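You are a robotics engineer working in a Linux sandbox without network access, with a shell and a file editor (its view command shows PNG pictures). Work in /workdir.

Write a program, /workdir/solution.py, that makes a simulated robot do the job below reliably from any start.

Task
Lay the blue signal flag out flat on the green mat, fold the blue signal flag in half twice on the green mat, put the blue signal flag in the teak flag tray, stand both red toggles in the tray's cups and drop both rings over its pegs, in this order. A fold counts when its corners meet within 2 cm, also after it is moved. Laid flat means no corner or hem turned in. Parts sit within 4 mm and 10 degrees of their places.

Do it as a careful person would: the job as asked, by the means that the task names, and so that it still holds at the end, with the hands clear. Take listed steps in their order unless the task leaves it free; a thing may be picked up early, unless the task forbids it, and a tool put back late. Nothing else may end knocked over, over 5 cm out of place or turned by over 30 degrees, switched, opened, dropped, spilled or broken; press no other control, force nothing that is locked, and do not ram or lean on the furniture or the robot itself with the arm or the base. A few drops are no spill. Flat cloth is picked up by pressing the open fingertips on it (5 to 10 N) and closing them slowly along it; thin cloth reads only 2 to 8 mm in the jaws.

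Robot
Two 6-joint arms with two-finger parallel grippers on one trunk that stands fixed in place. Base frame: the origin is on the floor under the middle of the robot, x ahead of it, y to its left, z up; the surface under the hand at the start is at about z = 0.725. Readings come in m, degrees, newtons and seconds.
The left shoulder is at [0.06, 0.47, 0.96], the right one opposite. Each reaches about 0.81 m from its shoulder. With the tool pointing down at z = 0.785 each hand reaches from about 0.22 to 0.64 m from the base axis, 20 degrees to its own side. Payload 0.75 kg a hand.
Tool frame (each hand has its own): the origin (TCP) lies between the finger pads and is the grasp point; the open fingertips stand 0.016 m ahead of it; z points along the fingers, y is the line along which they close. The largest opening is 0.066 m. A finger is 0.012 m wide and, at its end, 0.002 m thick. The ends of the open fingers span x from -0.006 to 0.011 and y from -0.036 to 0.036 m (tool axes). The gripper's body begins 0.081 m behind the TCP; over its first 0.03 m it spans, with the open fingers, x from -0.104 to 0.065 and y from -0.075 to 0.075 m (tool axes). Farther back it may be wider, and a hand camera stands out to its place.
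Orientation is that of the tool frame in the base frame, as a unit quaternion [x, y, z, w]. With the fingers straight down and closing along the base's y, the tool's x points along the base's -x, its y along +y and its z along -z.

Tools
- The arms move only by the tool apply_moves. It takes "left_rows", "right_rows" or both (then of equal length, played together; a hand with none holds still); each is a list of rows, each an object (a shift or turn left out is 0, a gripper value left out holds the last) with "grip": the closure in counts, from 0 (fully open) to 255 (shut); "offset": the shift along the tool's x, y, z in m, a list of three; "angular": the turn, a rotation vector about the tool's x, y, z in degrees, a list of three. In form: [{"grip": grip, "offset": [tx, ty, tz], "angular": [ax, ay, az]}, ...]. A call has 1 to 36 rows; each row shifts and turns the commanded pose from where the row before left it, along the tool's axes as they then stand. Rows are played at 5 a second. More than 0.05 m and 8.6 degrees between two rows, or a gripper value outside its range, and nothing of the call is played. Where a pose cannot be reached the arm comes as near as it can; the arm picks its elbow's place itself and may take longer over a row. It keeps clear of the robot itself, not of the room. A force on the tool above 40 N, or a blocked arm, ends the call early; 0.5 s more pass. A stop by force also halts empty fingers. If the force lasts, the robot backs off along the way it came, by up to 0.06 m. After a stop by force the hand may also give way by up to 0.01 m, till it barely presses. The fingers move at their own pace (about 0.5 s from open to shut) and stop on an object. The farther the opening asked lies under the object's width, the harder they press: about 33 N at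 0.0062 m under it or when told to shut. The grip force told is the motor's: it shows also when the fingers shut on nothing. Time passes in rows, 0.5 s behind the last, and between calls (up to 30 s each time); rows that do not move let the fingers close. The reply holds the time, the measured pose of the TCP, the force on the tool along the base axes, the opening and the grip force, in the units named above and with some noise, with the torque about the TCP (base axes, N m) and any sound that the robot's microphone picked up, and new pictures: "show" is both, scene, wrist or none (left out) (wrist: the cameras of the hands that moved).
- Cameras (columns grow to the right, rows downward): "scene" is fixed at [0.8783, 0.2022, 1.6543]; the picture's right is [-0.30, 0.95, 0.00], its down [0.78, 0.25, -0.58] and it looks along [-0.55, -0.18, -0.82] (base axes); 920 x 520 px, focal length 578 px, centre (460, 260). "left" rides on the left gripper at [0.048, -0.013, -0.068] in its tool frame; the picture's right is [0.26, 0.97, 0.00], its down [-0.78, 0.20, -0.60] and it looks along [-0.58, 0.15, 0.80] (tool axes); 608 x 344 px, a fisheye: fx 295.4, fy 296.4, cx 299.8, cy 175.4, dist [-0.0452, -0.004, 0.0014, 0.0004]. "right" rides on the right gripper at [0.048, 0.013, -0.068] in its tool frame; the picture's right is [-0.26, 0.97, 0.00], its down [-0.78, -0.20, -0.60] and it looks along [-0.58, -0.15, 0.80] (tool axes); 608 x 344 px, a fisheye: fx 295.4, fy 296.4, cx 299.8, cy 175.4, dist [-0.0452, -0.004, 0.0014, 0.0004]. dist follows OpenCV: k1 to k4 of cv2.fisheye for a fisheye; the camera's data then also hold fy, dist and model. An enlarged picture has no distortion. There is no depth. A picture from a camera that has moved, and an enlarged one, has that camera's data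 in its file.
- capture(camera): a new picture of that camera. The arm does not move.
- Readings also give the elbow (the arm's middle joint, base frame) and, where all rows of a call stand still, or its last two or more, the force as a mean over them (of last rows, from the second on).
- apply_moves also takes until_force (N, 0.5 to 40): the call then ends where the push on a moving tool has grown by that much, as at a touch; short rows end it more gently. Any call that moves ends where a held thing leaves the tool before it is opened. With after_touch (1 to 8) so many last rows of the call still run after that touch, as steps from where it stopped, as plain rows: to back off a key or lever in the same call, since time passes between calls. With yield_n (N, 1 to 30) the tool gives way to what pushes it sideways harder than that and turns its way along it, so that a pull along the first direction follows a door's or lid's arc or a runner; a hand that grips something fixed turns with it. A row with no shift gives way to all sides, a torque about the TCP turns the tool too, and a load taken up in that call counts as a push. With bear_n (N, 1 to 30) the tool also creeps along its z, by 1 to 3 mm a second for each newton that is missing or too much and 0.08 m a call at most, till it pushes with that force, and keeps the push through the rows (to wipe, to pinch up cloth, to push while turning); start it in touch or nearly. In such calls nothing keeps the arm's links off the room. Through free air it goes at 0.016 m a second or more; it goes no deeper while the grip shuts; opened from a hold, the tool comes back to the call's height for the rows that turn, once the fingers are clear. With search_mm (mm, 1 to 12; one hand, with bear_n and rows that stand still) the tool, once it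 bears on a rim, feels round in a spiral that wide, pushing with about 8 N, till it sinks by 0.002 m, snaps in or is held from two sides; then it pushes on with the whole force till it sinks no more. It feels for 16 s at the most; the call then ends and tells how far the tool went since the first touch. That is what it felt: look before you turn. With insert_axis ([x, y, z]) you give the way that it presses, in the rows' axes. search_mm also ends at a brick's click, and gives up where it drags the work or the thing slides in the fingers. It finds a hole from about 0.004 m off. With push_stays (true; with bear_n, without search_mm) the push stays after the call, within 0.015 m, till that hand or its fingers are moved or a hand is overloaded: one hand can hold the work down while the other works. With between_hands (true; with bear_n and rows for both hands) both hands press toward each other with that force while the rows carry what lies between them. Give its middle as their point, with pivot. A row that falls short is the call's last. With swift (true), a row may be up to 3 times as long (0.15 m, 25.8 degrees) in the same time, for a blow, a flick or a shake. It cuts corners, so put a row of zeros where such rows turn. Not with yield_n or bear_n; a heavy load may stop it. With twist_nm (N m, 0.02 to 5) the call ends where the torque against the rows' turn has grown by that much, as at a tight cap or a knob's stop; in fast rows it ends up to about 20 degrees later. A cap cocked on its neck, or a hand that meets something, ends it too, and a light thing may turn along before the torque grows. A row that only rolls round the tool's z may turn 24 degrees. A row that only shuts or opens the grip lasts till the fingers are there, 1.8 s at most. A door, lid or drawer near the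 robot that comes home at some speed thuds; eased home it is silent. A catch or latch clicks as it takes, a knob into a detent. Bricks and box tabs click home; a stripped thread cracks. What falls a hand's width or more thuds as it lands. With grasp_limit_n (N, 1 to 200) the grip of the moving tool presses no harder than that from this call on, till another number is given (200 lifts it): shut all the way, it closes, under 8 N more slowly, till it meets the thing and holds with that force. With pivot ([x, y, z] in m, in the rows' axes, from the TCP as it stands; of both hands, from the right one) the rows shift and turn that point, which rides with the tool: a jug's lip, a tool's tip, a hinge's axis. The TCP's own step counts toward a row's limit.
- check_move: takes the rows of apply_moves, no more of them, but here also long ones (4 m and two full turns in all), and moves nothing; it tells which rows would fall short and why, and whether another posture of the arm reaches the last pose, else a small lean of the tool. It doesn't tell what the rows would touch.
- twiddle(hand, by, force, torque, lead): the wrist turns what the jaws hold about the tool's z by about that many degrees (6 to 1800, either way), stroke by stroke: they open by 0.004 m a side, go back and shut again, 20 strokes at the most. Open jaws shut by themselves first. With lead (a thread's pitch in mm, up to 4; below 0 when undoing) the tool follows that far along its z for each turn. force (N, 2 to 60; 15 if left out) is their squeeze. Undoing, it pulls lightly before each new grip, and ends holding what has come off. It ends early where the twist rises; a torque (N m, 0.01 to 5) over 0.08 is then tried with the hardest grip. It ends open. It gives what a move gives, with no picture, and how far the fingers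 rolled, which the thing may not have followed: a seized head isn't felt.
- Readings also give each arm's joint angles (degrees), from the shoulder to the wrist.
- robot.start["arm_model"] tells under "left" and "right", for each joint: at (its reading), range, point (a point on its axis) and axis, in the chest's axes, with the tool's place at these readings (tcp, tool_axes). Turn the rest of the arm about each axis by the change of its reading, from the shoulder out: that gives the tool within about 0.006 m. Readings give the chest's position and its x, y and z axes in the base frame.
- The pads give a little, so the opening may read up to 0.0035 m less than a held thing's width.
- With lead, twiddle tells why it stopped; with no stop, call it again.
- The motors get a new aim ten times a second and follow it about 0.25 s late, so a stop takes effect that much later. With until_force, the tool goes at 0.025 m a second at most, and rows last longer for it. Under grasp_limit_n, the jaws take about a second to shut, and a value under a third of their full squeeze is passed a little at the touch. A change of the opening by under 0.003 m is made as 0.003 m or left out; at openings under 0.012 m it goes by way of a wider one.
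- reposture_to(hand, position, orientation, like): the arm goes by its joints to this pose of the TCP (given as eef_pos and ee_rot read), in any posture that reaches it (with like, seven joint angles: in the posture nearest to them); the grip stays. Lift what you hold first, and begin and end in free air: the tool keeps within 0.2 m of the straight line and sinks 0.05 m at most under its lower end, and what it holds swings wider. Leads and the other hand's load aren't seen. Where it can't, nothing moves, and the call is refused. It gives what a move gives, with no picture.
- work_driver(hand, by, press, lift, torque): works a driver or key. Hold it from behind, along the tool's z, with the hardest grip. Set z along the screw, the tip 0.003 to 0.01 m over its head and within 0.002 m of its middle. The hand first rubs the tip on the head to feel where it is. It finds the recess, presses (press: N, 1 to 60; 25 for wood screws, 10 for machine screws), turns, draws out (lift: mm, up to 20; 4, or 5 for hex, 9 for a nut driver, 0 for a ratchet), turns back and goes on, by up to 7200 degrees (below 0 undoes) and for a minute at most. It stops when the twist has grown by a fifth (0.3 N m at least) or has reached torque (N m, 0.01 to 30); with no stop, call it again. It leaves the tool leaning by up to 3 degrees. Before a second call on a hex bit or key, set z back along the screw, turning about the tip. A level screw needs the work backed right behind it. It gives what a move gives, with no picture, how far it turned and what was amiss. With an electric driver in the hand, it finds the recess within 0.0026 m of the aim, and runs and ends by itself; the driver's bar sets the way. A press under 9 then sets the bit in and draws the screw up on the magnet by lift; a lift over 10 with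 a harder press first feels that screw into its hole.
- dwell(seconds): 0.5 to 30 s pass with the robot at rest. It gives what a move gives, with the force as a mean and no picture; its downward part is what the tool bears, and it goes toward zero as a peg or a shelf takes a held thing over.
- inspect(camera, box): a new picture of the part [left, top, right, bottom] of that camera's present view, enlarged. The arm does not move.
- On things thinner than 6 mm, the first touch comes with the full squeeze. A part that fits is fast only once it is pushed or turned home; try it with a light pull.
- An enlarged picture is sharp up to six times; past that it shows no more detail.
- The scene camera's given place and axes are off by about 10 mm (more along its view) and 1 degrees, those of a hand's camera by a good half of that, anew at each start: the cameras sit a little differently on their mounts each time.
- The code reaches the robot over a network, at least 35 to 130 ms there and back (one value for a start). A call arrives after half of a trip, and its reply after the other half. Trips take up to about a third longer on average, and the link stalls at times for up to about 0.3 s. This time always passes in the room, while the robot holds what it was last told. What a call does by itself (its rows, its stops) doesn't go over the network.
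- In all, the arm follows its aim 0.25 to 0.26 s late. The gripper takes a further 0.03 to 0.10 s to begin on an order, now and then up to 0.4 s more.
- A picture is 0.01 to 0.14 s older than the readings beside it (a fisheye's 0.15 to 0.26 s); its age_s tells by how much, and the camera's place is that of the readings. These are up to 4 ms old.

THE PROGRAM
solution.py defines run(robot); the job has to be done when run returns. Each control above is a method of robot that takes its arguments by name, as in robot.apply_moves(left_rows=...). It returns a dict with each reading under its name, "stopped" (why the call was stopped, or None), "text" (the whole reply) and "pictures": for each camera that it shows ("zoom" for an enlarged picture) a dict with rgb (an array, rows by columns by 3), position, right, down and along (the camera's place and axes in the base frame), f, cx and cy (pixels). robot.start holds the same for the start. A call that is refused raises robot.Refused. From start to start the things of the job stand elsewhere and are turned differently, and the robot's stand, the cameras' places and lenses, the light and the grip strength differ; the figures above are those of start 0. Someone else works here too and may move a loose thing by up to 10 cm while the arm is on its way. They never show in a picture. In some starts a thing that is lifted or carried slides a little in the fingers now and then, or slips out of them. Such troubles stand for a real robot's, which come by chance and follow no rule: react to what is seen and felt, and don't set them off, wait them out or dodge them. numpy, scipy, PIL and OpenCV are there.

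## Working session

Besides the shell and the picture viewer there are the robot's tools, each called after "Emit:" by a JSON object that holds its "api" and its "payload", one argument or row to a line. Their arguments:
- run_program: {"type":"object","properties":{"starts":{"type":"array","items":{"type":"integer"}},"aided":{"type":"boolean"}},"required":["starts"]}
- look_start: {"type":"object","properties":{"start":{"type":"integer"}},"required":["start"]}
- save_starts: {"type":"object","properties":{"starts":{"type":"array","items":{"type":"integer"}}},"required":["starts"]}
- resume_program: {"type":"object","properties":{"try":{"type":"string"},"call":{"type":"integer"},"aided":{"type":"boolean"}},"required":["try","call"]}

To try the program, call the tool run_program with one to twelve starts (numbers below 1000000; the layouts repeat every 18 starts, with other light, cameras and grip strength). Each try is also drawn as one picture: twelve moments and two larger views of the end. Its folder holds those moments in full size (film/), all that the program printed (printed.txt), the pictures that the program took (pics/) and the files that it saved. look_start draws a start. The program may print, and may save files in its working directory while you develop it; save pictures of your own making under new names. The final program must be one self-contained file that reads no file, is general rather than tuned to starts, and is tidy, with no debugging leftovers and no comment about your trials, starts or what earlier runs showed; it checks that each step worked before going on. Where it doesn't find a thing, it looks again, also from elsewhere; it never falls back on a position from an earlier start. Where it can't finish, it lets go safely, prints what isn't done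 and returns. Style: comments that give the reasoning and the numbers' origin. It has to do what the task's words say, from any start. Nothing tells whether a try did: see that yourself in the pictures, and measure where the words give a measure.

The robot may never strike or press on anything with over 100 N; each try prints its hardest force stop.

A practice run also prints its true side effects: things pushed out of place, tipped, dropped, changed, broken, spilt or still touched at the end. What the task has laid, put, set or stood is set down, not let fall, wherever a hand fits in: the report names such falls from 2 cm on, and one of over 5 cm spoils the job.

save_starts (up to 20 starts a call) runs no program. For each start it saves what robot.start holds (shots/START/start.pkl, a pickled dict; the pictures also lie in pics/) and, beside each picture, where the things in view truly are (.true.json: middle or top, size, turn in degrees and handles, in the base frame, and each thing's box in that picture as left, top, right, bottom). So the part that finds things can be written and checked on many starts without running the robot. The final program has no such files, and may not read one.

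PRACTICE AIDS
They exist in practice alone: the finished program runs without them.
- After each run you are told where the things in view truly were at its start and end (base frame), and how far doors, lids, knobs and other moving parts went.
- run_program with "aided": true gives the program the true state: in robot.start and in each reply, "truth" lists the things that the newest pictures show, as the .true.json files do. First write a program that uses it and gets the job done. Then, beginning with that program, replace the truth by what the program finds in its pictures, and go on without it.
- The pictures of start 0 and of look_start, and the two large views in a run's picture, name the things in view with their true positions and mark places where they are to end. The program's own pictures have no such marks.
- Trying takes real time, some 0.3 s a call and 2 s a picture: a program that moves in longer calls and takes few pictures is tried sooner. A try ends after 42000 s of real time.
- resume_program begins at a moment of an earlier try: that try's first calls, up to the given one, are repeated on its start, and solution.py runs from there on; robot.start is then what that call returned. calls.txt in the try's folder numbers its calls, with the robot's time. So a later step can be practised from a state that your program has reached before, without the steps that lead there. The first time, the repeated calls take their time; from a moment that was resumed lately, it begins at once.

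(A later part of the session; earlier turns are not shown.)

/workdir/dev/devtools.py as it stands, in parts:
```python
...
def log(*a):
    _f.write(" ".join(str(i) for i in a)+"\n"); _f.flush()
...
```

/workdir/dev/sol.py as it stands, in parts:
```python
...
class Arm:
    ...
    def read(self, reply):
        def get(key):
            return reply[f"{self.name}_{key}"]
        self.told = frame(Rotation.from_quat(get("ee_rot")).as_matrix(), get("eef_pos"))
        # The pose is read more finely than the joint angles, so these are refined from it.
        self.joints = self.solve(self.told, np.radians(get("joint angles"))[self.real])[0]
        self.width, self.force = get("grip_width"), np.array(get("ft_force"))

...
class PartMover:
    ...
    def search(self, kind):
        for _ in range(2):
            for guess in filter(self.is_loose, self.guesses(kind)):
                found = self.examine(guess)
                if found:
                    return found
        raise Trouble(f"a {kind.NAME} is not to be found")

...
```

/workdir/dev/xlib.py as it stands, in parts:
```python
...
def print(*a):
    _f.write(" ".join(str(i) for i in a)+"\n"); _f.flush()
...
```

```bash
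cd /workdir; cat > /tmp/sh.sh <<'E'
for d in runs/$1_start*; do echo "== ${d##*start}"; grep -E '^(P FOLD1|K |Q (FOLD2|SQ|shut|dragged|scooped|in|END))|   tips|squeeze|GIVE|TROUBLE|Trace|Error|STOP' $d/log.txt | grep -v -E "${2:-zzzz}" | sed 's/, /,/g; s/ true \[\[.*//; s/ top .*//; s/ near off.*//; s/short.in.z//; s/corners (r,t) from spot//; s/ zero .* true/ true/' | cut -c1-150; done
E
bash /tmp/sh.sh 060 'shut|scooped'
```

```text
== 252
P FOLD1   t65 L  [-5,16] [3,12] R [5,-2] [0,0] at [451,168] [450,-211] 0.46 0.744
K r t84 w 1.8 off 1.7 true 9.8 C [[58,159,3],[79,-132,0],[82,-128,0],[61,141,15]]
K r t88 w 64.9 off 3.3 true 12.1 C [[59,163,3],[83,-132,0],[85,-130,0],[60,146,14]]
K r t109 w 2.3 off 1.9 true 8.4 C [[56,129,2],[76,-104,0],[80,-103,0],[55,112,15]]
Q FOLD2   t116 MAX 44 H 44 at [432,-40] [[-3,22,3],[-2,-4,0],[10,-20,2],[-5,4,17]]
   tips W [[-4,20],[1,6]] B [[8,-21]] spread 42
   squeeze 54 out 55 yaw 55 lean 10  [[29,13],[8,-3],[2,-22],[13,4]]
Q SQ      t136 MAX 39 H 37 at [442,-33] [[3,14,13],[-12,-4,1],[12,-22,1],[-2,10,8]]
   tips W [[4,17]] B [] spread 0
Q in      t160 MAX 41 H 38 at [482,-399] [[-6,14,28],[-5,-11,10],[20,-13,11],[-10,10,20]]
   tips W [[3,22]] B [] spread 0
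   squeeze 42 out 75 yaw 75 lean 10  [[5,7],[-19,-1],[-14,-26],[1,9]]
Q SQ      t185 MAX 45 H 41 at [490,-392] [[-8,15,30],[-4,-12,10],[22,-13,11],[-11,11,23]]
   tips W [[-1,19]] B [] spread 0
Q END     t189 MAX 46 H 42 at [490,-392] [[-8,15,31],[-3,-12,10],[23,-13,11],[-11,11,23]]
== 253
P FOLD1   t60 L  [1,8] [3,12] R [2,-2] [0,0] at [451,162] [453,-217] 0.47 0.743
K r t80 w 2.0 off -3.3 true -2.6 C [[70,146,2],[72,-147,0],[72,-147,1],[66,137,11]]
K r t83 w 64.9 off 0.5 true 1.4 C [[73,150,3],[80,-143,0],[79,-144,0],[68,141,11]]
K r t98 w 2.1 off -5.1 true -4.1 C [[82,97,8],[82,-104,0],[87,-100,0],[76,90,15]]
Q FOLD2   t105 MAX 48 H 45 at [455,-49] [[-6,11,7],[6,-2,4],[17,-18,1],[-18,11,16]]
   tips W [[-13,14],[-4,11]] B [[5,-4]] spread 25
   squeeze 42 out 61 yaw 61 lean 10  [[16,4],[10,-12],[2,-30],[10,14]]
Q dragged t126 MAX 28 H 28 at [474,1] [[0,6,1],[-2,0,3],[10,-14,2],[-9,7,0]]
Q SQ      t128 MAX 30 H 30 at [472,1] [[-2,7,3],[1,-2,2],[11,-14,2],[-10,8,2]]
   tips W [[-11,4],[-3,4]] B [[-1,-4],[10,-16]] spread 29
   squeeze 42 out 61 yaw 61 lean 12  [[22,7],[16,0],[10,-15],[19,14]]
Q SQ      t147 MAX 26 H 26 at [487,13] [[-2,7,0],[-6,0,1],[12,-13,5],[-5,7,10]]
   tips W [[-3,6]] B [[12,-14]] spread 24
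Q in      t172 MAX 23 H 22 at [558,-405] [[-2,8,13],[-7,-1,10],[10,-11,9],[-2,4,18]]
   tips W [[-1,6]] B [[11,-14]] spread 23
   squeeze 42 out 60 yaw 60 lean 10  [[22,8],[10,8],[8,-12],[18,6]]
Q SQ      t202 MAX 20 H 20 at [571,-392] [[0,9,12],[-3,-4,8],[5,-10,8],[-1,6,15]]
   tips W [[1,6]] B [[5,-13]] spread 19
Q END     t206 MAX 20 H 20 at [571,-392] [[0,9,12],[-3,-4,8],[5,-10,8],[-1,6,15]]
== 254
P FOLD1   t60 L  [-2,9] [3,11] R [-1,-2] [0,0] at [450,219] [442,-160] 0.47 0.741
K l t82 w 1.9 off -5.4 true -6.6 C [[61,149,2],[56,-157,0],[59,-159,0],[60,141,13]]
K l t86 w 64.8 off -17.8 true -19.1 C [[66,141,2],[59,-175,0],[61,-177,0],[64,134,13]]
K l t102 w 2.2 off 0.8 true -0.4 C [[63,126,3],[56,-120,0],[59,-124,0],[61,117,16]]
Q FOLD2   t114 MAX 61 H 61 at [446,68] [[3,9,4],[-22,16,3],[20,-29,1],[-1,3,12]]
   tips W [[2,10]] B [[19,-26]] spread 39
   squeeze 58 out 39 yaw -141 lean 10  [[18,15],[4,36],[8,-25],[11,12]]
Q SQ      t136 MAX 19 H 15 at [468,84] [[5,3,13],[-10,5,1],[2,-4,2],[1,-3,14]]
   tips W [[13,6]] B [] spread 0
Q in      t166 MAX 24 H 18 at [522,-402] [[7,2,28],[-10,7,12],[3,-3,6],[0,-5,27]]
   tips W [[17,6]] B [] spread 0
   squeeze 42 out 34 yaw 34 lean 10  [[4,3],[-7,15],[-2,-1],[-4,0]]
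Q SQ      t193 MAX 24 H 22 at [535,-395] [[9,0,23],[-11,8,12],[2,0,6],[1,-7,24]]
   tips W [[15,2]] B [[-9,9]] spread 25
   squeeze 42 out 34 yaw 59 lean 10  [[12,-10],[9,11],[9,-4],[2,-7]]
Q SQ      t210 MAX 20 H 8 at [549,-377] [[4,2,25],[-3,-1,7],[1,-3,6],[-1,1,25]]
   tips W [[13,6]] B [] spread 0
Q END     t214 MAX 20 H 8 at [549,-377] [[4,2,25],[-3,-1,7],[1,-3,6],[-1,1,25]]
== 255
P FOLD1   t55 L  [0,5] [3,11] R [-3,3] [0,0] at [447,158] [444,-220] 0.44 0.743
K r t76 w 2.3 off -5.0 true -9.9 C [[73,138,2],[60,-155,0],[67,-151,0],[72,128,17]]
Q FOLD2   t82 MAX 31 H 30 at [438,-9] [[7,-8,4],[-14,15,9],[4,4,1],[2,-10,12]]
   tips W [[8,-8]] B [[-11,17],[4,2]] spread 31
   squeeze 49 out 57 yaw 57 lean 16  [[8,-10],[15,20],[16,-1],[3,-7]]
Q dragged t102 MAX 16 H 13 at [462,32] [[-1,-1,5],[3,5,2],[1,2,6],[-4,-6,12]]
Q SQ      t105 MAX 16 H 9 at [461,34] [[0,-1,6],[1,5,0],[3,1,4],[-4,-3,13]]
   tips W [[1,-2]] B [[0,4],[3,0]] spread 6
Q in      t131 MAX 9 H 8 at [491,-430] [[3,-3,9],[-4,3,7],[1,2,11],[1,-3,13]]
   tips W [[3,-3]] B [[-2,3],[3,1]] spread 8
   squeeze 42 out 32 yaw 32 lean 10  [[15,1],[14,9],[15,5],[13,2]]
Q SQ      t153 MAX 15 H 10 at [509,-417] [[4,-3,10],[-5,1,9],[-2,5,8],[3,-3,20]]
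   tips W [[8,-2]] B [[-2,3]] spread 11
Q END     t157 MAX 15 H 10 at [509,-417] [[4,-3,10],[-5,1,9],[-2,5,8],[3,-3,20]]
== 256
P FOLD1   t64 L  [2,6] [3,12] R [3,1] [0,1] at [449,157] [442,-222] 0.47 0.741
K r t91 w 1.8 off -7.7 true -10.6 C [[67,144,3],[61,-160,0],[58,-161,0],[63,135,14]]
K r t95 w 64.7 off -7.4 true -10.0 C [[69,146,3],[64,-161,0],[61,-162,0],[65,138,13]]
K r t110 w 2.0 off 0.8 true -6.1 C [[68,115,6],[41,-123,0],[42,-126,0],[61,111,13]]
Q FOLD2   t122 MAX 31 H 31 at [431,-47] [[15,-2,5],[-15,7,3],[-6,0,0],[7,-3,13]]
   tips W [[16,-3]] B [[-15,5]] spread 32
   squeeze 50 out 51 yaw 66 lean 10  [[17,-14],[13,17],[10,6],[13,-7]]
Q SQ      t142 MAX 27 H 21 at [438,-40] [[3,5,15],[3,5,1],[4,0,0],[-11,-11,17]]
   tips W [[8,7]] B [] spread 0
Q in      t167 MAX 25 H 21 at [469,-419] [[3,6,21],[2,3,7],[5,0,6],[-11,-10,23]]
   tips W [[-1,11],[9,10]] B [[5,-11]] spread 22
   squeeze 42 out 62 yaw 66 lean 10  [[10,1],[7,2],[4,-3],[-11,8]]
Q SQ      t191 MAX 23 H 22 at [478,-403] [[5,7,27],[3,2,9],[5,-1,7],[-12,-7,22]]
   tips W [[11,14]] B [[6,-9]] spread 23
Q END     t194 MAX 23 H 22 at [478,-403] [[5,7,27],[3,2,9],[5,-1,7],[-12,-7,22]]
== 257
P FOLD1   t60 L  [4,8] [4,14] R [4,-2] [0,0] at [450,162] [449,-216] 0.45 0.744
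K r t82 w 1.9 off -3.8 true -10.7 C [[78,140,3],[58,-156,0],[54,-158,0],[69,133,18]]
K r t85 w 64.4 off 17.8 true 12.6 C [[77,170,3],[62,-139,0],[58,-143,0],[67,164,17]]
K r t99 w 2.2 off 1.5 true -6.3 C [[76,120,3],[41,-129,0],[47,-130,0],[67,112,15]]
Q FOLD2   t107 MAX 38 H 36 at [418,-23] [[13,6,3],[-22,8,2],[-1,-6,0],[10,-9,14]]
   tips W [[12,4],[14,-7]] B [] spread 11
   squeeze 42 out 54 yaw 54 lean 10  [[20,0],[1,30],[2,5],[6,-6]]
Q dragged t128 MAX 39 H 38 at [449,19] [[17,5,7],[-21,8,0],[-5,-8,0],[8,-6,21]]
Q SQ      t131 MAX 35 H 34 at [449,20] [[14,6,5],[-20,8,2],[-4,-8,0],[10,-6,15]]
   tips W [[14,4],[14,-5]] B [[-21,6]] spread 36
   squeeze 52 out 54 yaw 78 lean 16  [[19,-19],[13,15],[1,-5],[7,-17]]
Q SQ      t147 MAX 28 H 26 at [459,29] [[-7,10,11],[-2,8,1],[8,-11,1],[1,-8,17]]
   tips W [[-6,11],[11,-10]] B [] spread 27
Q in      t172 MAX 30 H 28 at [478,-402] [[-4,9,14],[-7,9,7],[1,-4,6],[10,-13,19]]
   tips W [[-2,7],[22,-14]] B [[-8,6]] spread 36
   squeeze 56 out 48 yaw 50 lean 10  [[17,18],[15,22],[11,8],[9,-5]]
Q SQ      t194 MAX 23 H 18 at [496,-398] [[-7,7,20],[5,6,6],[6,-5,6],[-2,-7,12]]
   tips W [[-4,4]] B [[3,3],[3,-7]] spread 13
Q END     t198 MAX 23 H 18 at [496,-398] [[-7,7,20],[5,6,6],[6,-5,6],[-2,-7,12]]
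== 258
P FOLD1   t62 L  [3,7] [3,11] R [2,-2] [0,0] at [448,157] [448,-222] 0.46 0.744
K r t82 w 1.9 off -5.6 true -7.5 C [[63,145,3],[58,-158,0],[59,-158,0],[57,139,13]]
K r t85 w 64.8 off -5.2 true -7.0 C [[70,146,3],[63,-157,0],[64,-156,0],[63,140,11]]
K r t99 w 2.2 off 5.2 true -11.5 C [[81,98,11],[51,-119,0],[56,-120,0],[70,94,21]]
Q FOLD2   t111 MAX 47 H 47 at [441,-55] [[21,-10,9],[-20,13,5],[-12,8,1],[11,-9,16]]
   tips W [[8,-4]] B [[-19,11],[-13,5]] spread 31
   squeeze 51 out 58 yaw 58 lean 10  [[16,-26],[13,21],[13,11],[11,-17]]
Q SQ      t130 MAX 14 H 14 at [448,-39] [[8,0,1],[-5,5,2],[-3,2,0],[1,-5,7]]
   tips W [[10,-4]] B [[-5,2]] spread 16
Q in      t154 MAX 18 H 13 at [503,-466] [[8,0,7],[-3,5,9],[-2,2,6],[-3,-6,20]]
   tips W [[7,-1]] B [] spread 0
   squeeze 42 out 36 yaw 36 lean 10  [[15,-2],[8,9],[8,7],[7,4]]
Q SQ      t176 MAX 13 H 11 at [521,-457] [[7,1,6],[-1,1,7],[-4,0,7],[-1,-3,15]]
   tips W [[5,-1]] B [] spread 0
Q END     t180 MAX 13 H 11 at [521,-457] [[7,1,6],[-1,1,7],[-4,0,7],[-1,-3,15]]
== 259
P FOLD1   t64 L  [5,4] [3,13] R [5,2] [0,1] at [448,216] [446,-163] 0.47 0.742
K l t86 w 1.9 off 0.5 true 0.8 C [[65,155,3],[75,-152,0],[69,-152,1],[59,153,12]]
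K l t90 w 64.8 off -0.2 true -0.5 C [[69,154,3],[77,-153,0],[71,-153,1],[62,152,12]]
   STOP 103.4 stopped in row 4 (left hand): the held thing left the tool; the comman
K l t113 w 2.2 off -2.6 true -3.1 C [[68,117,3],[77,-122,0],[70,-123,1],[59,115,12]]
Q FOLD2   t120 MAX 17 H 13 at [433,74] [[2,-3,6],[5,2,7],[1,2,0],[-8,-1,14]]
   tips W [[2,-3]] B [[5,1]] spread 5
   squeeze 42 out 49 yaw -131 lean 10  [[15,0],[21,1],[18,4],[10,9]]
   STOP 140.5 stopped in row 1 (left hand): the held thing left the tool; the comman
Q dragged t146 MAX 6 H 6 at [472,117] [[2,0,0],[2,-1,0],[-2,3,0],[-2,-2,1]]
Q SQ      t149 MAX 15 H 12 at [469,120] [[2,1,9],[5,-2,0],[1,1,2],[-7,1,9]]
   tips W [[-1,-6]] B [[2,1],[5,-1]] spread 8
Q in      t174 MAX 19 H 14 at [511,-304] [[1,0,20],[7,0,6],[-1,6,8],[-6,-5,19]]
   tips W [[-2,-6]] B [[-7,2],[1,-4]] spread 10
   squeeze 42 out 70 yaw 70 lean 10  [[18,-1],[18,-7],[22,4],[9,5]]
Q SQ      t198 MAX 18 H 14 at [519,-293] [[0,3,16],[6,-1,8],[-1,4,7],[-7,-6,19]]
   tips W [[-3,1]] B [[-2,-6]] spread 7
Q END     t202 MAX 18 H 14 at [519,-293] [[0,3,16],[6,-1,8],[-1,4,7],[-7,-6,19]]
== 260
P FOLD1   t61 L  [8,3] [3,12] R [-7,4] [0,0] at [458,154] [443,-225] 0.47 0.746
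K r t83 w 1.9 off 4.0 true 2.9 C [[70,154,2],[60,-151,0],[72,-143,0],[60,150,16]]
K r t85 w 65.5 off 4.6 true 6.5 C [[71,158,3],[70,-148,0],[85,-136,0],[61,154,15]]
K r t100 w 2.1 off 4.9 true 11.4 C [[67,120,3],[78,-102,0],[94,-90,0],[57,117,17]]
Q FOLD2   t107 MAX 36 H 36 at [431,-39] [[6,9,2],[-15,3,1],[15,-18,1],[-6,7,14]]
   tips W [[6,6]] B [[14,-19]] spread 27
   squeeze 42 out 62 yaw 62 lean 10  [[25,7],[10,22],[5,-14],[18,16]]
Q SQ      t126 MAX 24 H 23 at [438,-25] [[1,7,11],[-5,-1,0],[3,-14,0],[0,8,1]]
   tips W [[3,5]] B [[4,-17]] spread 22
Q in      t150 MAX 30 H 26 at [520,-443] [[1,8,20],[-5,-2,8],[4,-16,6],[1,10,20]]
   tips W [[5,14]] B [[0,-14]] spread 29
   squeeze 42 out 51 yaw 51 lean 10  [[20,1],[8,2],[1,-14],[21,2]]
Q SQ      t172 MAX 30 H 29 at [537,-434] [[4,9,19],[-9,-1,8],[4,-18,7],[1,11,13]]
   tips W [[7,13]] B [[3,-18]] spread 31
   squeeze 42 out 51 yaw 51 lean 10  [[22,3],[6,7],[1,-13],[22,7]]
Q SQ      t188 MAX 38 H 34 at [551,-423] [[4,11,21],[-8,-1,6],[7,-21,6],[-2,12,23]]
   tips W [[6,17]] B [[6,-20]] spread 37
Q END     t192 MAX 38 H 34 at [551,-423] [[4,11,21],[-8,-1,6],[7,-21,6],[-2,12,23]]
== 261
P FOLD1   t58 L  [-2,4] [3,12] R [-6,-1] [0,1] at [450,218] [441,-161] 0.47 0.745
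K l t77 w 1.9 off -4.6 true -7.0 C [[69,141,3],[60,-155,0],[68,-153,0],[67,138,11]]
K l t80 w 65.5 off -7.0 true -9.8 C [[74,139,3],[63,-159,0],[71,-158,0],[70,138,12]]
K l t95 w 2.6 off -3.7 true -9.1 C [[74,102,6],[62,-121,0],[69,-120,0],[67,102,14]]
Q FOLD2   t102 MAX 21 H 21 at [445,55] [[8,-7,3],[-8,6,6],[2,0,1],[-3,2,15]]
   tips W [[-7,-1]] B [[-6,5],[3,2]] spread 10
   squeeze 42 out 62 yaw -118 lean 10  [[17,-16],[21,4],[20,-8],[19,-2]]
   STOP 121.4 stopped in row 1 (left hand): the held thing left the tool; the comman
Q dragged t126 MAX 36 H 35 at [469,102] [[4,-16,8],[2,3,5],[8,-1,0],[-15,13,18]]
Q SQ      t128 MAX 32 H 29 at [470,102] [[3,-15,7],[2,4,6],[7,1,1],[-11,11,22]]
   tips W [[-18,10]] B [[2,4],[7,2]] spread 27
   squeeze 47 out 62 yaw -104 lean 10  [[-6,-20],[11,-15],[10,-20],[15,-1]]
   STOP 141.4 stopped in row 1 (left hand): the held thing left the tool; the comman
Q SQ      t146 MAX 36 H 30 at [470,136] [[-5,-12,15],[5,2,6],[14,-1,1],[-14,10,20]]
   tips W [[-22,11]] B [[6,1],[15,0]] spread 38
Q in      t171 MAX 32 H 27 at [482,-338] [[0,-12,24],[-1,4,11],[12,10,8],[-12,-3,25]]
   tips W [[-8,7]] B [[14,6]] spread 22
   squeeze 42 out 105 yaw 105 lean 10  [[-2,4],[12,2],[12,-13],[10,11]]
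Q SQ      t202 MAX 19 H 15 at [478,-311] [[4,-10,22],[-2,3,9],[4,5,11],[-5,1,23]]
   tips W [[-5,7]] B [[5,5]] spread 10
Q END     t205 MAX 19 H 15 at [478,-311] [[4,-10,22],[-2,3,9],[4,5,11],[-5,1,23]]
== 262
P FOLD1   t63 L  [8,3] [3,13] R [-7,3] [0,0] at [457,154] [445,-224] 0.48 0.744
K r t84 w 1.7 off 2.8 true 3.4 C [[62,158,3],[61,-151,0],[70,-146,0],[51,154,13]]
K r t87 w 65.5 off 3.4 true 4.5 C [[64,161,3],[67,-151,0],[74,-148,0],[54,157,13]]
K r t102 w 2.2 off -0.1 true -0.7 C [[66,122,3],[65,-122,0],[72,-120,0],[54,119,14]]
Q FOLD2   t109 MAX 38 H 35 at [433,-36] [[-4,4,7],[4,2,6],[17,-9,1],[-17,4,14]]
   tips W [[-2,4]] B [[4,2],[14,-10]] spread 22
   squeeze 42 out 57 yaw 57 lean 10  [[14,8],[16,1],[14,-16],[7,18]]
Q SQ      t128 MAX 12 H 12 at [446,-28] [[-3,4,1],[3,-1,0],[5,-4,1],[-6,0,5]]
   tips W [[-4,3]] B [[1,-2],[4,-6]] spread 11
Q in      t152 MAX 13 H 11 at [488,-393] [[-2,3,10],[1,1,7],[6,0,7],[-5,-3,14]]
   tips W [[-3,1]] B [[-1,-1],[3,-3]] spread 7
   squeeze 42 out 48 yaw 48 lean 10  [[17,0],[17,-4],[19,-9],[10,1]]
Q SQ      t180 MAX 10 H 9 at [493,-371] [[-2,4,13],[2,-2,11],[4,1,11],[-5,-3,15]]
   tips W [[-7,-5]] B [[2,-1]] spread 10
Q END     t183 MAX 10 H 9 at [493,-371] [[-2,4,12],[2,-2,11],[4,1,11],[-5,-3,14]]
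== 263
   STOP 110.1 stopped in row 2 (left hand): the arm was blocked (hand on the other a
   STOP 111.2 stopped in row 3 (left hand): the arm was blocked (hand on the other a
   STOP 134.4 stopped in row 1 (left hand): the arm was blocked (hand on the other a
   STOP 164.1 stopped in row 2 (left hand): the arm was blocked (arm near the other 
   STOP 187.7 stopped in row 1 (left hand): the arm was blocked (arm near the other 
TROUBLE the flag does not lie flat
```

```bash
cd /workdir; cat > /tmp/kw.py <<'E'
import glob,re,sys,json,numpy as np
rows=[]
for f in sorted(sum((glob.glob(f'runs/{r}_start*/log.txt') for r in sys.argv[1:]),[])):
    t=open(f).read()
    m=re.search(r'P FOLD1.*L short/in/z \[(-?\d+), (-?\d+)\].*R \[(-?\d+), (-?\d+)\].* at (\[.*?\]) (\[.*?\])',t)
    k=re.search(r'K (\w) t\d+ w (\S+) off (\S+) zero \S+ at (\[.*?\]) true (\S+) C (\[\[.*\]\])',t)
    if not(m and k): continue
    c0,c1,p=(np.array(json.loads(x)) for x in (m[5],m[6],k[4])); C=np.array(json.loads(k[6]))
    a=re.findall(r'aim2 \w \[\s*(\S+)\s+(\S+)\s+(\S+?)\s*\] (\S+) vs truth y (\S+) yaw (\S+)',t[m.end():k.start()])[-1]
    dl=(c0[0]+c1[0])/2-p[0]; du=dl-(int(m[1])+int(m[3]))/2
    sh=(int(m[2])-int(m[4]))/4; pre=sh-int(a[4])
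    rows.append((dl,du,'w',float(k[2]),'#' if float(k[2])>2.05 else ' ',f[5:17],k[1],'dy',pre,(c0[1]+c1[1])/2-p[1],'aim',a[0],'yaw',a[5],'hem',(c0[0]+c1[0])/2, 'z',p[2]))
for r in sorted(rows): print(*r)
E
python3 /tmp/kw.py 057 058 060; grep -v stroke runs/060_start263/log.txt | cut -c1-210 | head -60
```

```text
53.0 57.5 w 1.8   057_start249 r dy 0.75 1.5 aim 4. yaw -0.6 hem 436.0 z 1
53.5 51.5 w 2.0   058_start262 r dy 10.25 18.0 aim -0.2 yaw 1.7 hem 442.5 z 1
54.0 57.5 w 1.8   057_start246 l dy 0.0 1.5 aim 1.8 yaw 0.3 hem 444.0 z 0
55.0 53.0 w 1.8   058_start256 r dy 8.25 6.5 aim 3.6 yaw 1.0 hem 449.0 z 1
55.0 63.5 w 2.0   057_start251 r dy 12.0 13.0 aim 0. yaw 0.5 hem 442.0 z 1
55.5 58.0 w 2.1 # 058_start263 l dy -1.75 0.5 aim 0.5 yaw -0.6 hem 444.5 z -2
55.5 60.5 w 2.1 # 058_start255 r dy 2.0 -0.5 aim 2.6 yaw -0.2 hem 441.5 z 1
56.0 55.5 w 2.2 # 057_start245 l dy 1.0 0.5 aim 2.3 yaw 0.0 hem 448.0 z -1
56.0 61.0 w 2.2 # 057_start241 l dy 4.0 2.0 aim 0. yaw -0.4 hem 439.0 z 0
56.5 56.0 w 1.9   060_start260 r dy -0.25 -0.5 aim 0. yaw 0.0 hem 450.5 z 1
56.5 56.5 w 1.8   060_start252 r dy 5.5 6.5 aim 1.1 yaw 1.2 hem 450.5 z -1
58.0 50.5 w 2.2 # 057_start243 l dy 6.0 4.5 aim 0.8 yaw 0.5 hem 453.0 z 1
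58.0 57.5 w 1.7   060_start262 r dy 0.0 0.0 aim 0.8 yaw 0.2 hem 451.0 z 1
58.0 59.5 w 1.9   060_start254 l dy 0.75 0.5 aim 3.2 yaw 0.9 hem 446.0 z 2
58.0 60.5 w 2.2 # 058_start259 l dy 1.75 1.0 aim 0.5 yaw -0.6 hem 447.0 z 0
58.0 62.0 w 2.4 # 058_start261 l dy 5.5 7.5 aim -0.1 yaw -0.6 hem 449.0 z 2
58.5 59.0 w 2.1 # 058_start252 r dy 2.0 1.5 aim -0.7 yaw 0.2 hem 447.5 z -1
58.5 60.0 w 2.3 # 060_start255 r dy -1.5 0.0 aim 0.4 yaw 0.9 hem 445.5 z 1
59.0 60.5 w 2.2 # 057_start244 r dy -3.25 -1.5 aim 0.2 yaw -0.5 hem 446.0 z 0
59.5 53.0 w 1.9   058_start260 r dy 0.25 -0.5 aim 1.4 yaw 0.9 hem 459.5 z 1
59.5 55.5 w 1.9   060_start257 r dy 1.5 4.0 aim 1.6 yaw -0.1 hem 449.5 z 0
60.0 57.5 w 1.9   060_start258 r dy 0.25 4.5 aim 0.6 yaw -0.1 hem 448.0 z 0
60.0 58.0 w 2.0   057_start235 r dy -6.5 5.5 aim -1.2 yaw -0.8 hem 448.0 z 0
60.0 59.5 w 1.9   057_start239 r dy 7.25 8.0 aim -0.3 yaw -0.1 hem 450.0 z 0
60.0 59.5 w 2.1 # 057_start236 l dy 0.75 -5.5 aim -0.7 yaw -0.2 hem 448.0 z 2
61.0 54.5 w 1.6   057_start248 r dy 4.0 7.0 aim 1.9 yaw 0.9 hem 451.0 z 2
61.5 59.0 w 1.8   060_start256 r dy -6.75 -3.5 aim -1.5 yaw 1.5 hem 445.5 z 1
61.5 59.5 w 2.5 # 057_start237 r dy -4.0 -0.5 aim -0.9 yaw 0.6 hem 448.5 z 1
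61.5 60.5 w 1.9   058_start257 r dy 5.75 5.0 aim 0.9 yaw 0.5 hem 443.5 z 1
61.5 65.5 w 1.9   060_start261 l dy -2.75 -3.5 aim -0.9 yaw 0.5 hem 445.5 z 2
63.0 49.0 w 1.8   058_start253 r dy 2.5 4.0 aim 2.2 yaw 0.7 hem 458.0 z 1
63.0 61.0 w 1.9   058_start254 l dy 0.25 -1.5 aim -0.4 yaw 0.4 hem 453.0 z 2
63.0 61.5 w 2.0   060_start253 r dy 3.5 3.5 aim -0.6 yaw 0.1 hem 452.0 z 1
64.0 58.5 w 1.9   058_start258 r dy 1.75 5.5 aim -0.4 yaw 0.5 hem 447.0 z 0
65.0 60.0 w 1.9   060_start259 l dy -2.5 -4.5 aim -2.2 yaw -0.4 hem 447.0 z 0
   V tray t4 [416, -316] 8.2 err [-5, 1] 0.2
   A wall     t8 r [ 444.2 -431.2   11.2] w5.7 F [-1.2 -1.   2.1] 
   A slid     t10 r [ 448.3 -494.7   13.1] w5.7 F [-1.1  0.9 -6.3] 
   V tray t14 [420, -375] 8.0 err [-6, 1] 0.0
   V outer [0, 0] [-3, 4] [-3, 0] [-2, 2]
   V exact [-19, 6] [-2, 4] [-2, -2] [12, 28]
   short [9, 128, 2, 181] [122, 152] False width 253
S flat=False t19 C [[281,188,0],[272,-66,11],[572,-58,0],[576,137,2]] d03 299 d12 300 MAX 381 open 0.63 top 0.755 
   aim l[-1.  -8.3  1.6] r[-2.3  6.5  3. ]
   aim l[ 0.9 -1.1  1.3] r[-0.9  0.8  3.1]
   V outer [2, 3] [-3, 3] [-3, 0] [5, -2]
   V exact None [-1, 1] [-1, -1] None
   short [27, 66, 26, 79] [64, 79] True width 357
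S flat=False t33 C [[285,179,0],[289,-133,11],[565,-129,0],[561,171,12]] d03 276 d12 276 MAX 416 open 0.77 top 0.762 
   aim r[ 8.2 -0.9  0.1] l[-8.8  0.8  0.1]
   aim r[-1.  -0.4 -0.2] l[-1.1  1.2  0. ]
   V outer [-3, -2] [-3, 5] [-3, 0] [8, -4]
   V exact None [-1, 3] [-1, -1] [0, 9]
   short [20, 93, 27, 73] [91, 59] True width 337
S flat=False t54 C [[280,167,10],[289,-125,12],[564,-131,0],[555,178,16]] d03 275 d12 275 MAX 412 open 0.74 top 0.748 
   aim l[-0.1 -7.3  1.3] r[1.4 3.  3.3]
   aim l[-1.8  1.3  1.6] r[-2.  -0.8  3.4]
   V outer [-2, -1] [-3, 5] [0, -1] [6, -4]
   V exact None [-1, 2] [-1, -2] [-5, 12]
   short [72, 88, 38, 49] [86, 33] False width 363
S flat=False t67 C [[319,187,9],[289,-107,13],[548,-139,0],[545,192,20]] d03 226 d12 261 MAX 398 open 0.69 top 0.747 
   aim r[ 8.6 -3.8 -0.3] l[-9.4  0.9 -0.3]
   aim r[-0.2 -1.4 -0.2] l[-0.1  0.3 -0.3]
   V outer [-2, -1] [53, -1] [-3, 0] [14, 0]
   V exact None None None [14, 17]
   short [43, 122, 95, 125] [122, 108] False width 276
S flat=False t89 C [[300,175,7],[295,-76,14],[558,-69,0],[547,184,30]] d03 248 d12 263 MAX 362 open 0.57 top 0.758 
   aim l[ 1.2 -5.8  1.5] r[3.1 3.7 3.2]
   aim l[-1.4 -0.2  1.5] r[-0.6  0.2  3.5]
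   V outer [-3, -5] [-3, 5] [0, 2] [-41, 48]
   V exact [-17, -6] None [0, 3] None
   short [196, 123, 68, 18] [129, 18] True width 365
S flat=False t103 C [[360,170,12],[265,-77,13],[478,-165,2],[503,149,30]] d03 146 d12 231 MAX 355 open 0.5 top 0.755 
   STOP 110.1 stopped in row 2 (left hand): the arm was blocked (hand on the other a
   STOP 111.2 stopped in row 3 (left hand): the arm was blocked (hand on the other a
   aim r[  2.2  -8.8 -15.1] l[-9.6  3.4 -6.3]
   aim r[-1.3 -1.6 -8.3] l[-1.8  0.  -6.7]
   V outer [-3, -5] [40, -17] [-1, 2] [-41, 50]
   V exact [-23, -6] None [0, 2] None
   short [195, 109, 118, 17] [113, 16] False width 366
S flat=False t129 C [[359,172,11],[265,-80,12],[478,-165,3],[504,148,30]] d03 148 d12 230 MAX 357 open 0.51 top 0.755 
   STOP 134.4 stopped in row 1 (left hand): the arm was blocked (hand on the other a
   aim r[ 18.1 -24.1  62.9] l[-4.   5.7 37.3]
   aim r[-2.5 -3.9 73.8] l[ 2.4  2.3 37.1]
   V outer [-3, -5] [30, -12] [-1, 2] [-41, 50]
   V exact None None [0, 2] None
   short [195, 112, 107, 17] [112, 17] True width 366
S flat=False t154 C [[359,172,11],[265,-80,12],[478,-165,3],[504,148,30]] d03 148 d12 230 MAX 357 open 0.51 top 0.755 
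   STOP 164.1 stopped in row 2 (left hand): the arm was blocked (arm near the other 
   aim r[ -0.8 -10.1 -18.3] l[-13.4   3.1  -8.7]
   aim r[ 0.1  1.  -7.4] l[ 0.2  0.4 -8.5]
   V outer [-2, -4] [22, -7] [-1, 3] [-40, 47]
   V exact None None [-5, 23] None
   short [192, 109, 97, 23] [109, 44] False width 360
S flat=False t182 C [[357,174,9],[264,-83,12],[479,-164,3],[507,146,30]] d03 154 d12 230 MAX 359 open 0.52 top 0.755 
```

```bash
cd /workdir; ls; wc -l src/*.py; ls dev
```

```text
dev
pics
runs
shots
solution.py
src
src_058
src_old
src_old2
src_old3
src_old4
src_old5
src_old6
src_old7
start0
    18 src/00_head.py
   236 src/10_geom.py
   288 src/20_arm.py
    28 src/25_clear.py
   198 src/30_calib.py
   117 src/40_touch.py
   172 src/45_flag_sight.py
    99 src/46_tray_sight.py
   169 src/47_part_sight.py
    94 src/50_tray.py
   142 src/60_flag.py
   353 src/65_fold.py
   255 src/70_parts.py
    47 src/90_run.py
  2216 total
__pycache__
an12.py
beam.py
build.py
cal
cal1.pkl
cal1.py
cal2.py
cal3.py
cal4.py
cal5.py
carve.py
chain.py
col.py
devtools.py
dry10.py
dry6.py
dry7.py
dry8.py
dry9.py
e_ab.py
e_flag.py
e_lift.py
e_pinch.py
e_sq.py
e_sq2.py
e_time.py
f1.py
fake.py
full.py
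g1.py
g2.py
gaps.sh
hull.npy
last.sh
layouts.png
layouts.py
lint.py
m.png
m1.png
meas.py
mont.py
p1.py
p2.py
p3.py
plan2.py
queue.txt
r12.npy
replay.py
sheet.py
sheet0.png
sheet1.png
sheet2.png
show.sh
sol.py
stiff.py
stiff2.py
t_cal.py
t_corner.py
t_hair.py
t_side.py
t_tray.py
tp.py
variant.txt
vis.py
x1.py
x10.py
x11.py
x12.py
x13.py
x14.py
x15.py
x16.py
x17.py
x18.py
x2.py
x3.py
x4.py
x5.py
x6.py
x7.py
x8.py
x9.py
xc2.py
xc3.py
xcommon.py
xlib.py
y1.py
y10.py
y2.py
y3.py
y4.py
y4_old.py
y5.py
y6.py
y7.py
y8.py
y9.py
ycommon.py
z1.py
z2.py
zcommon.py
```

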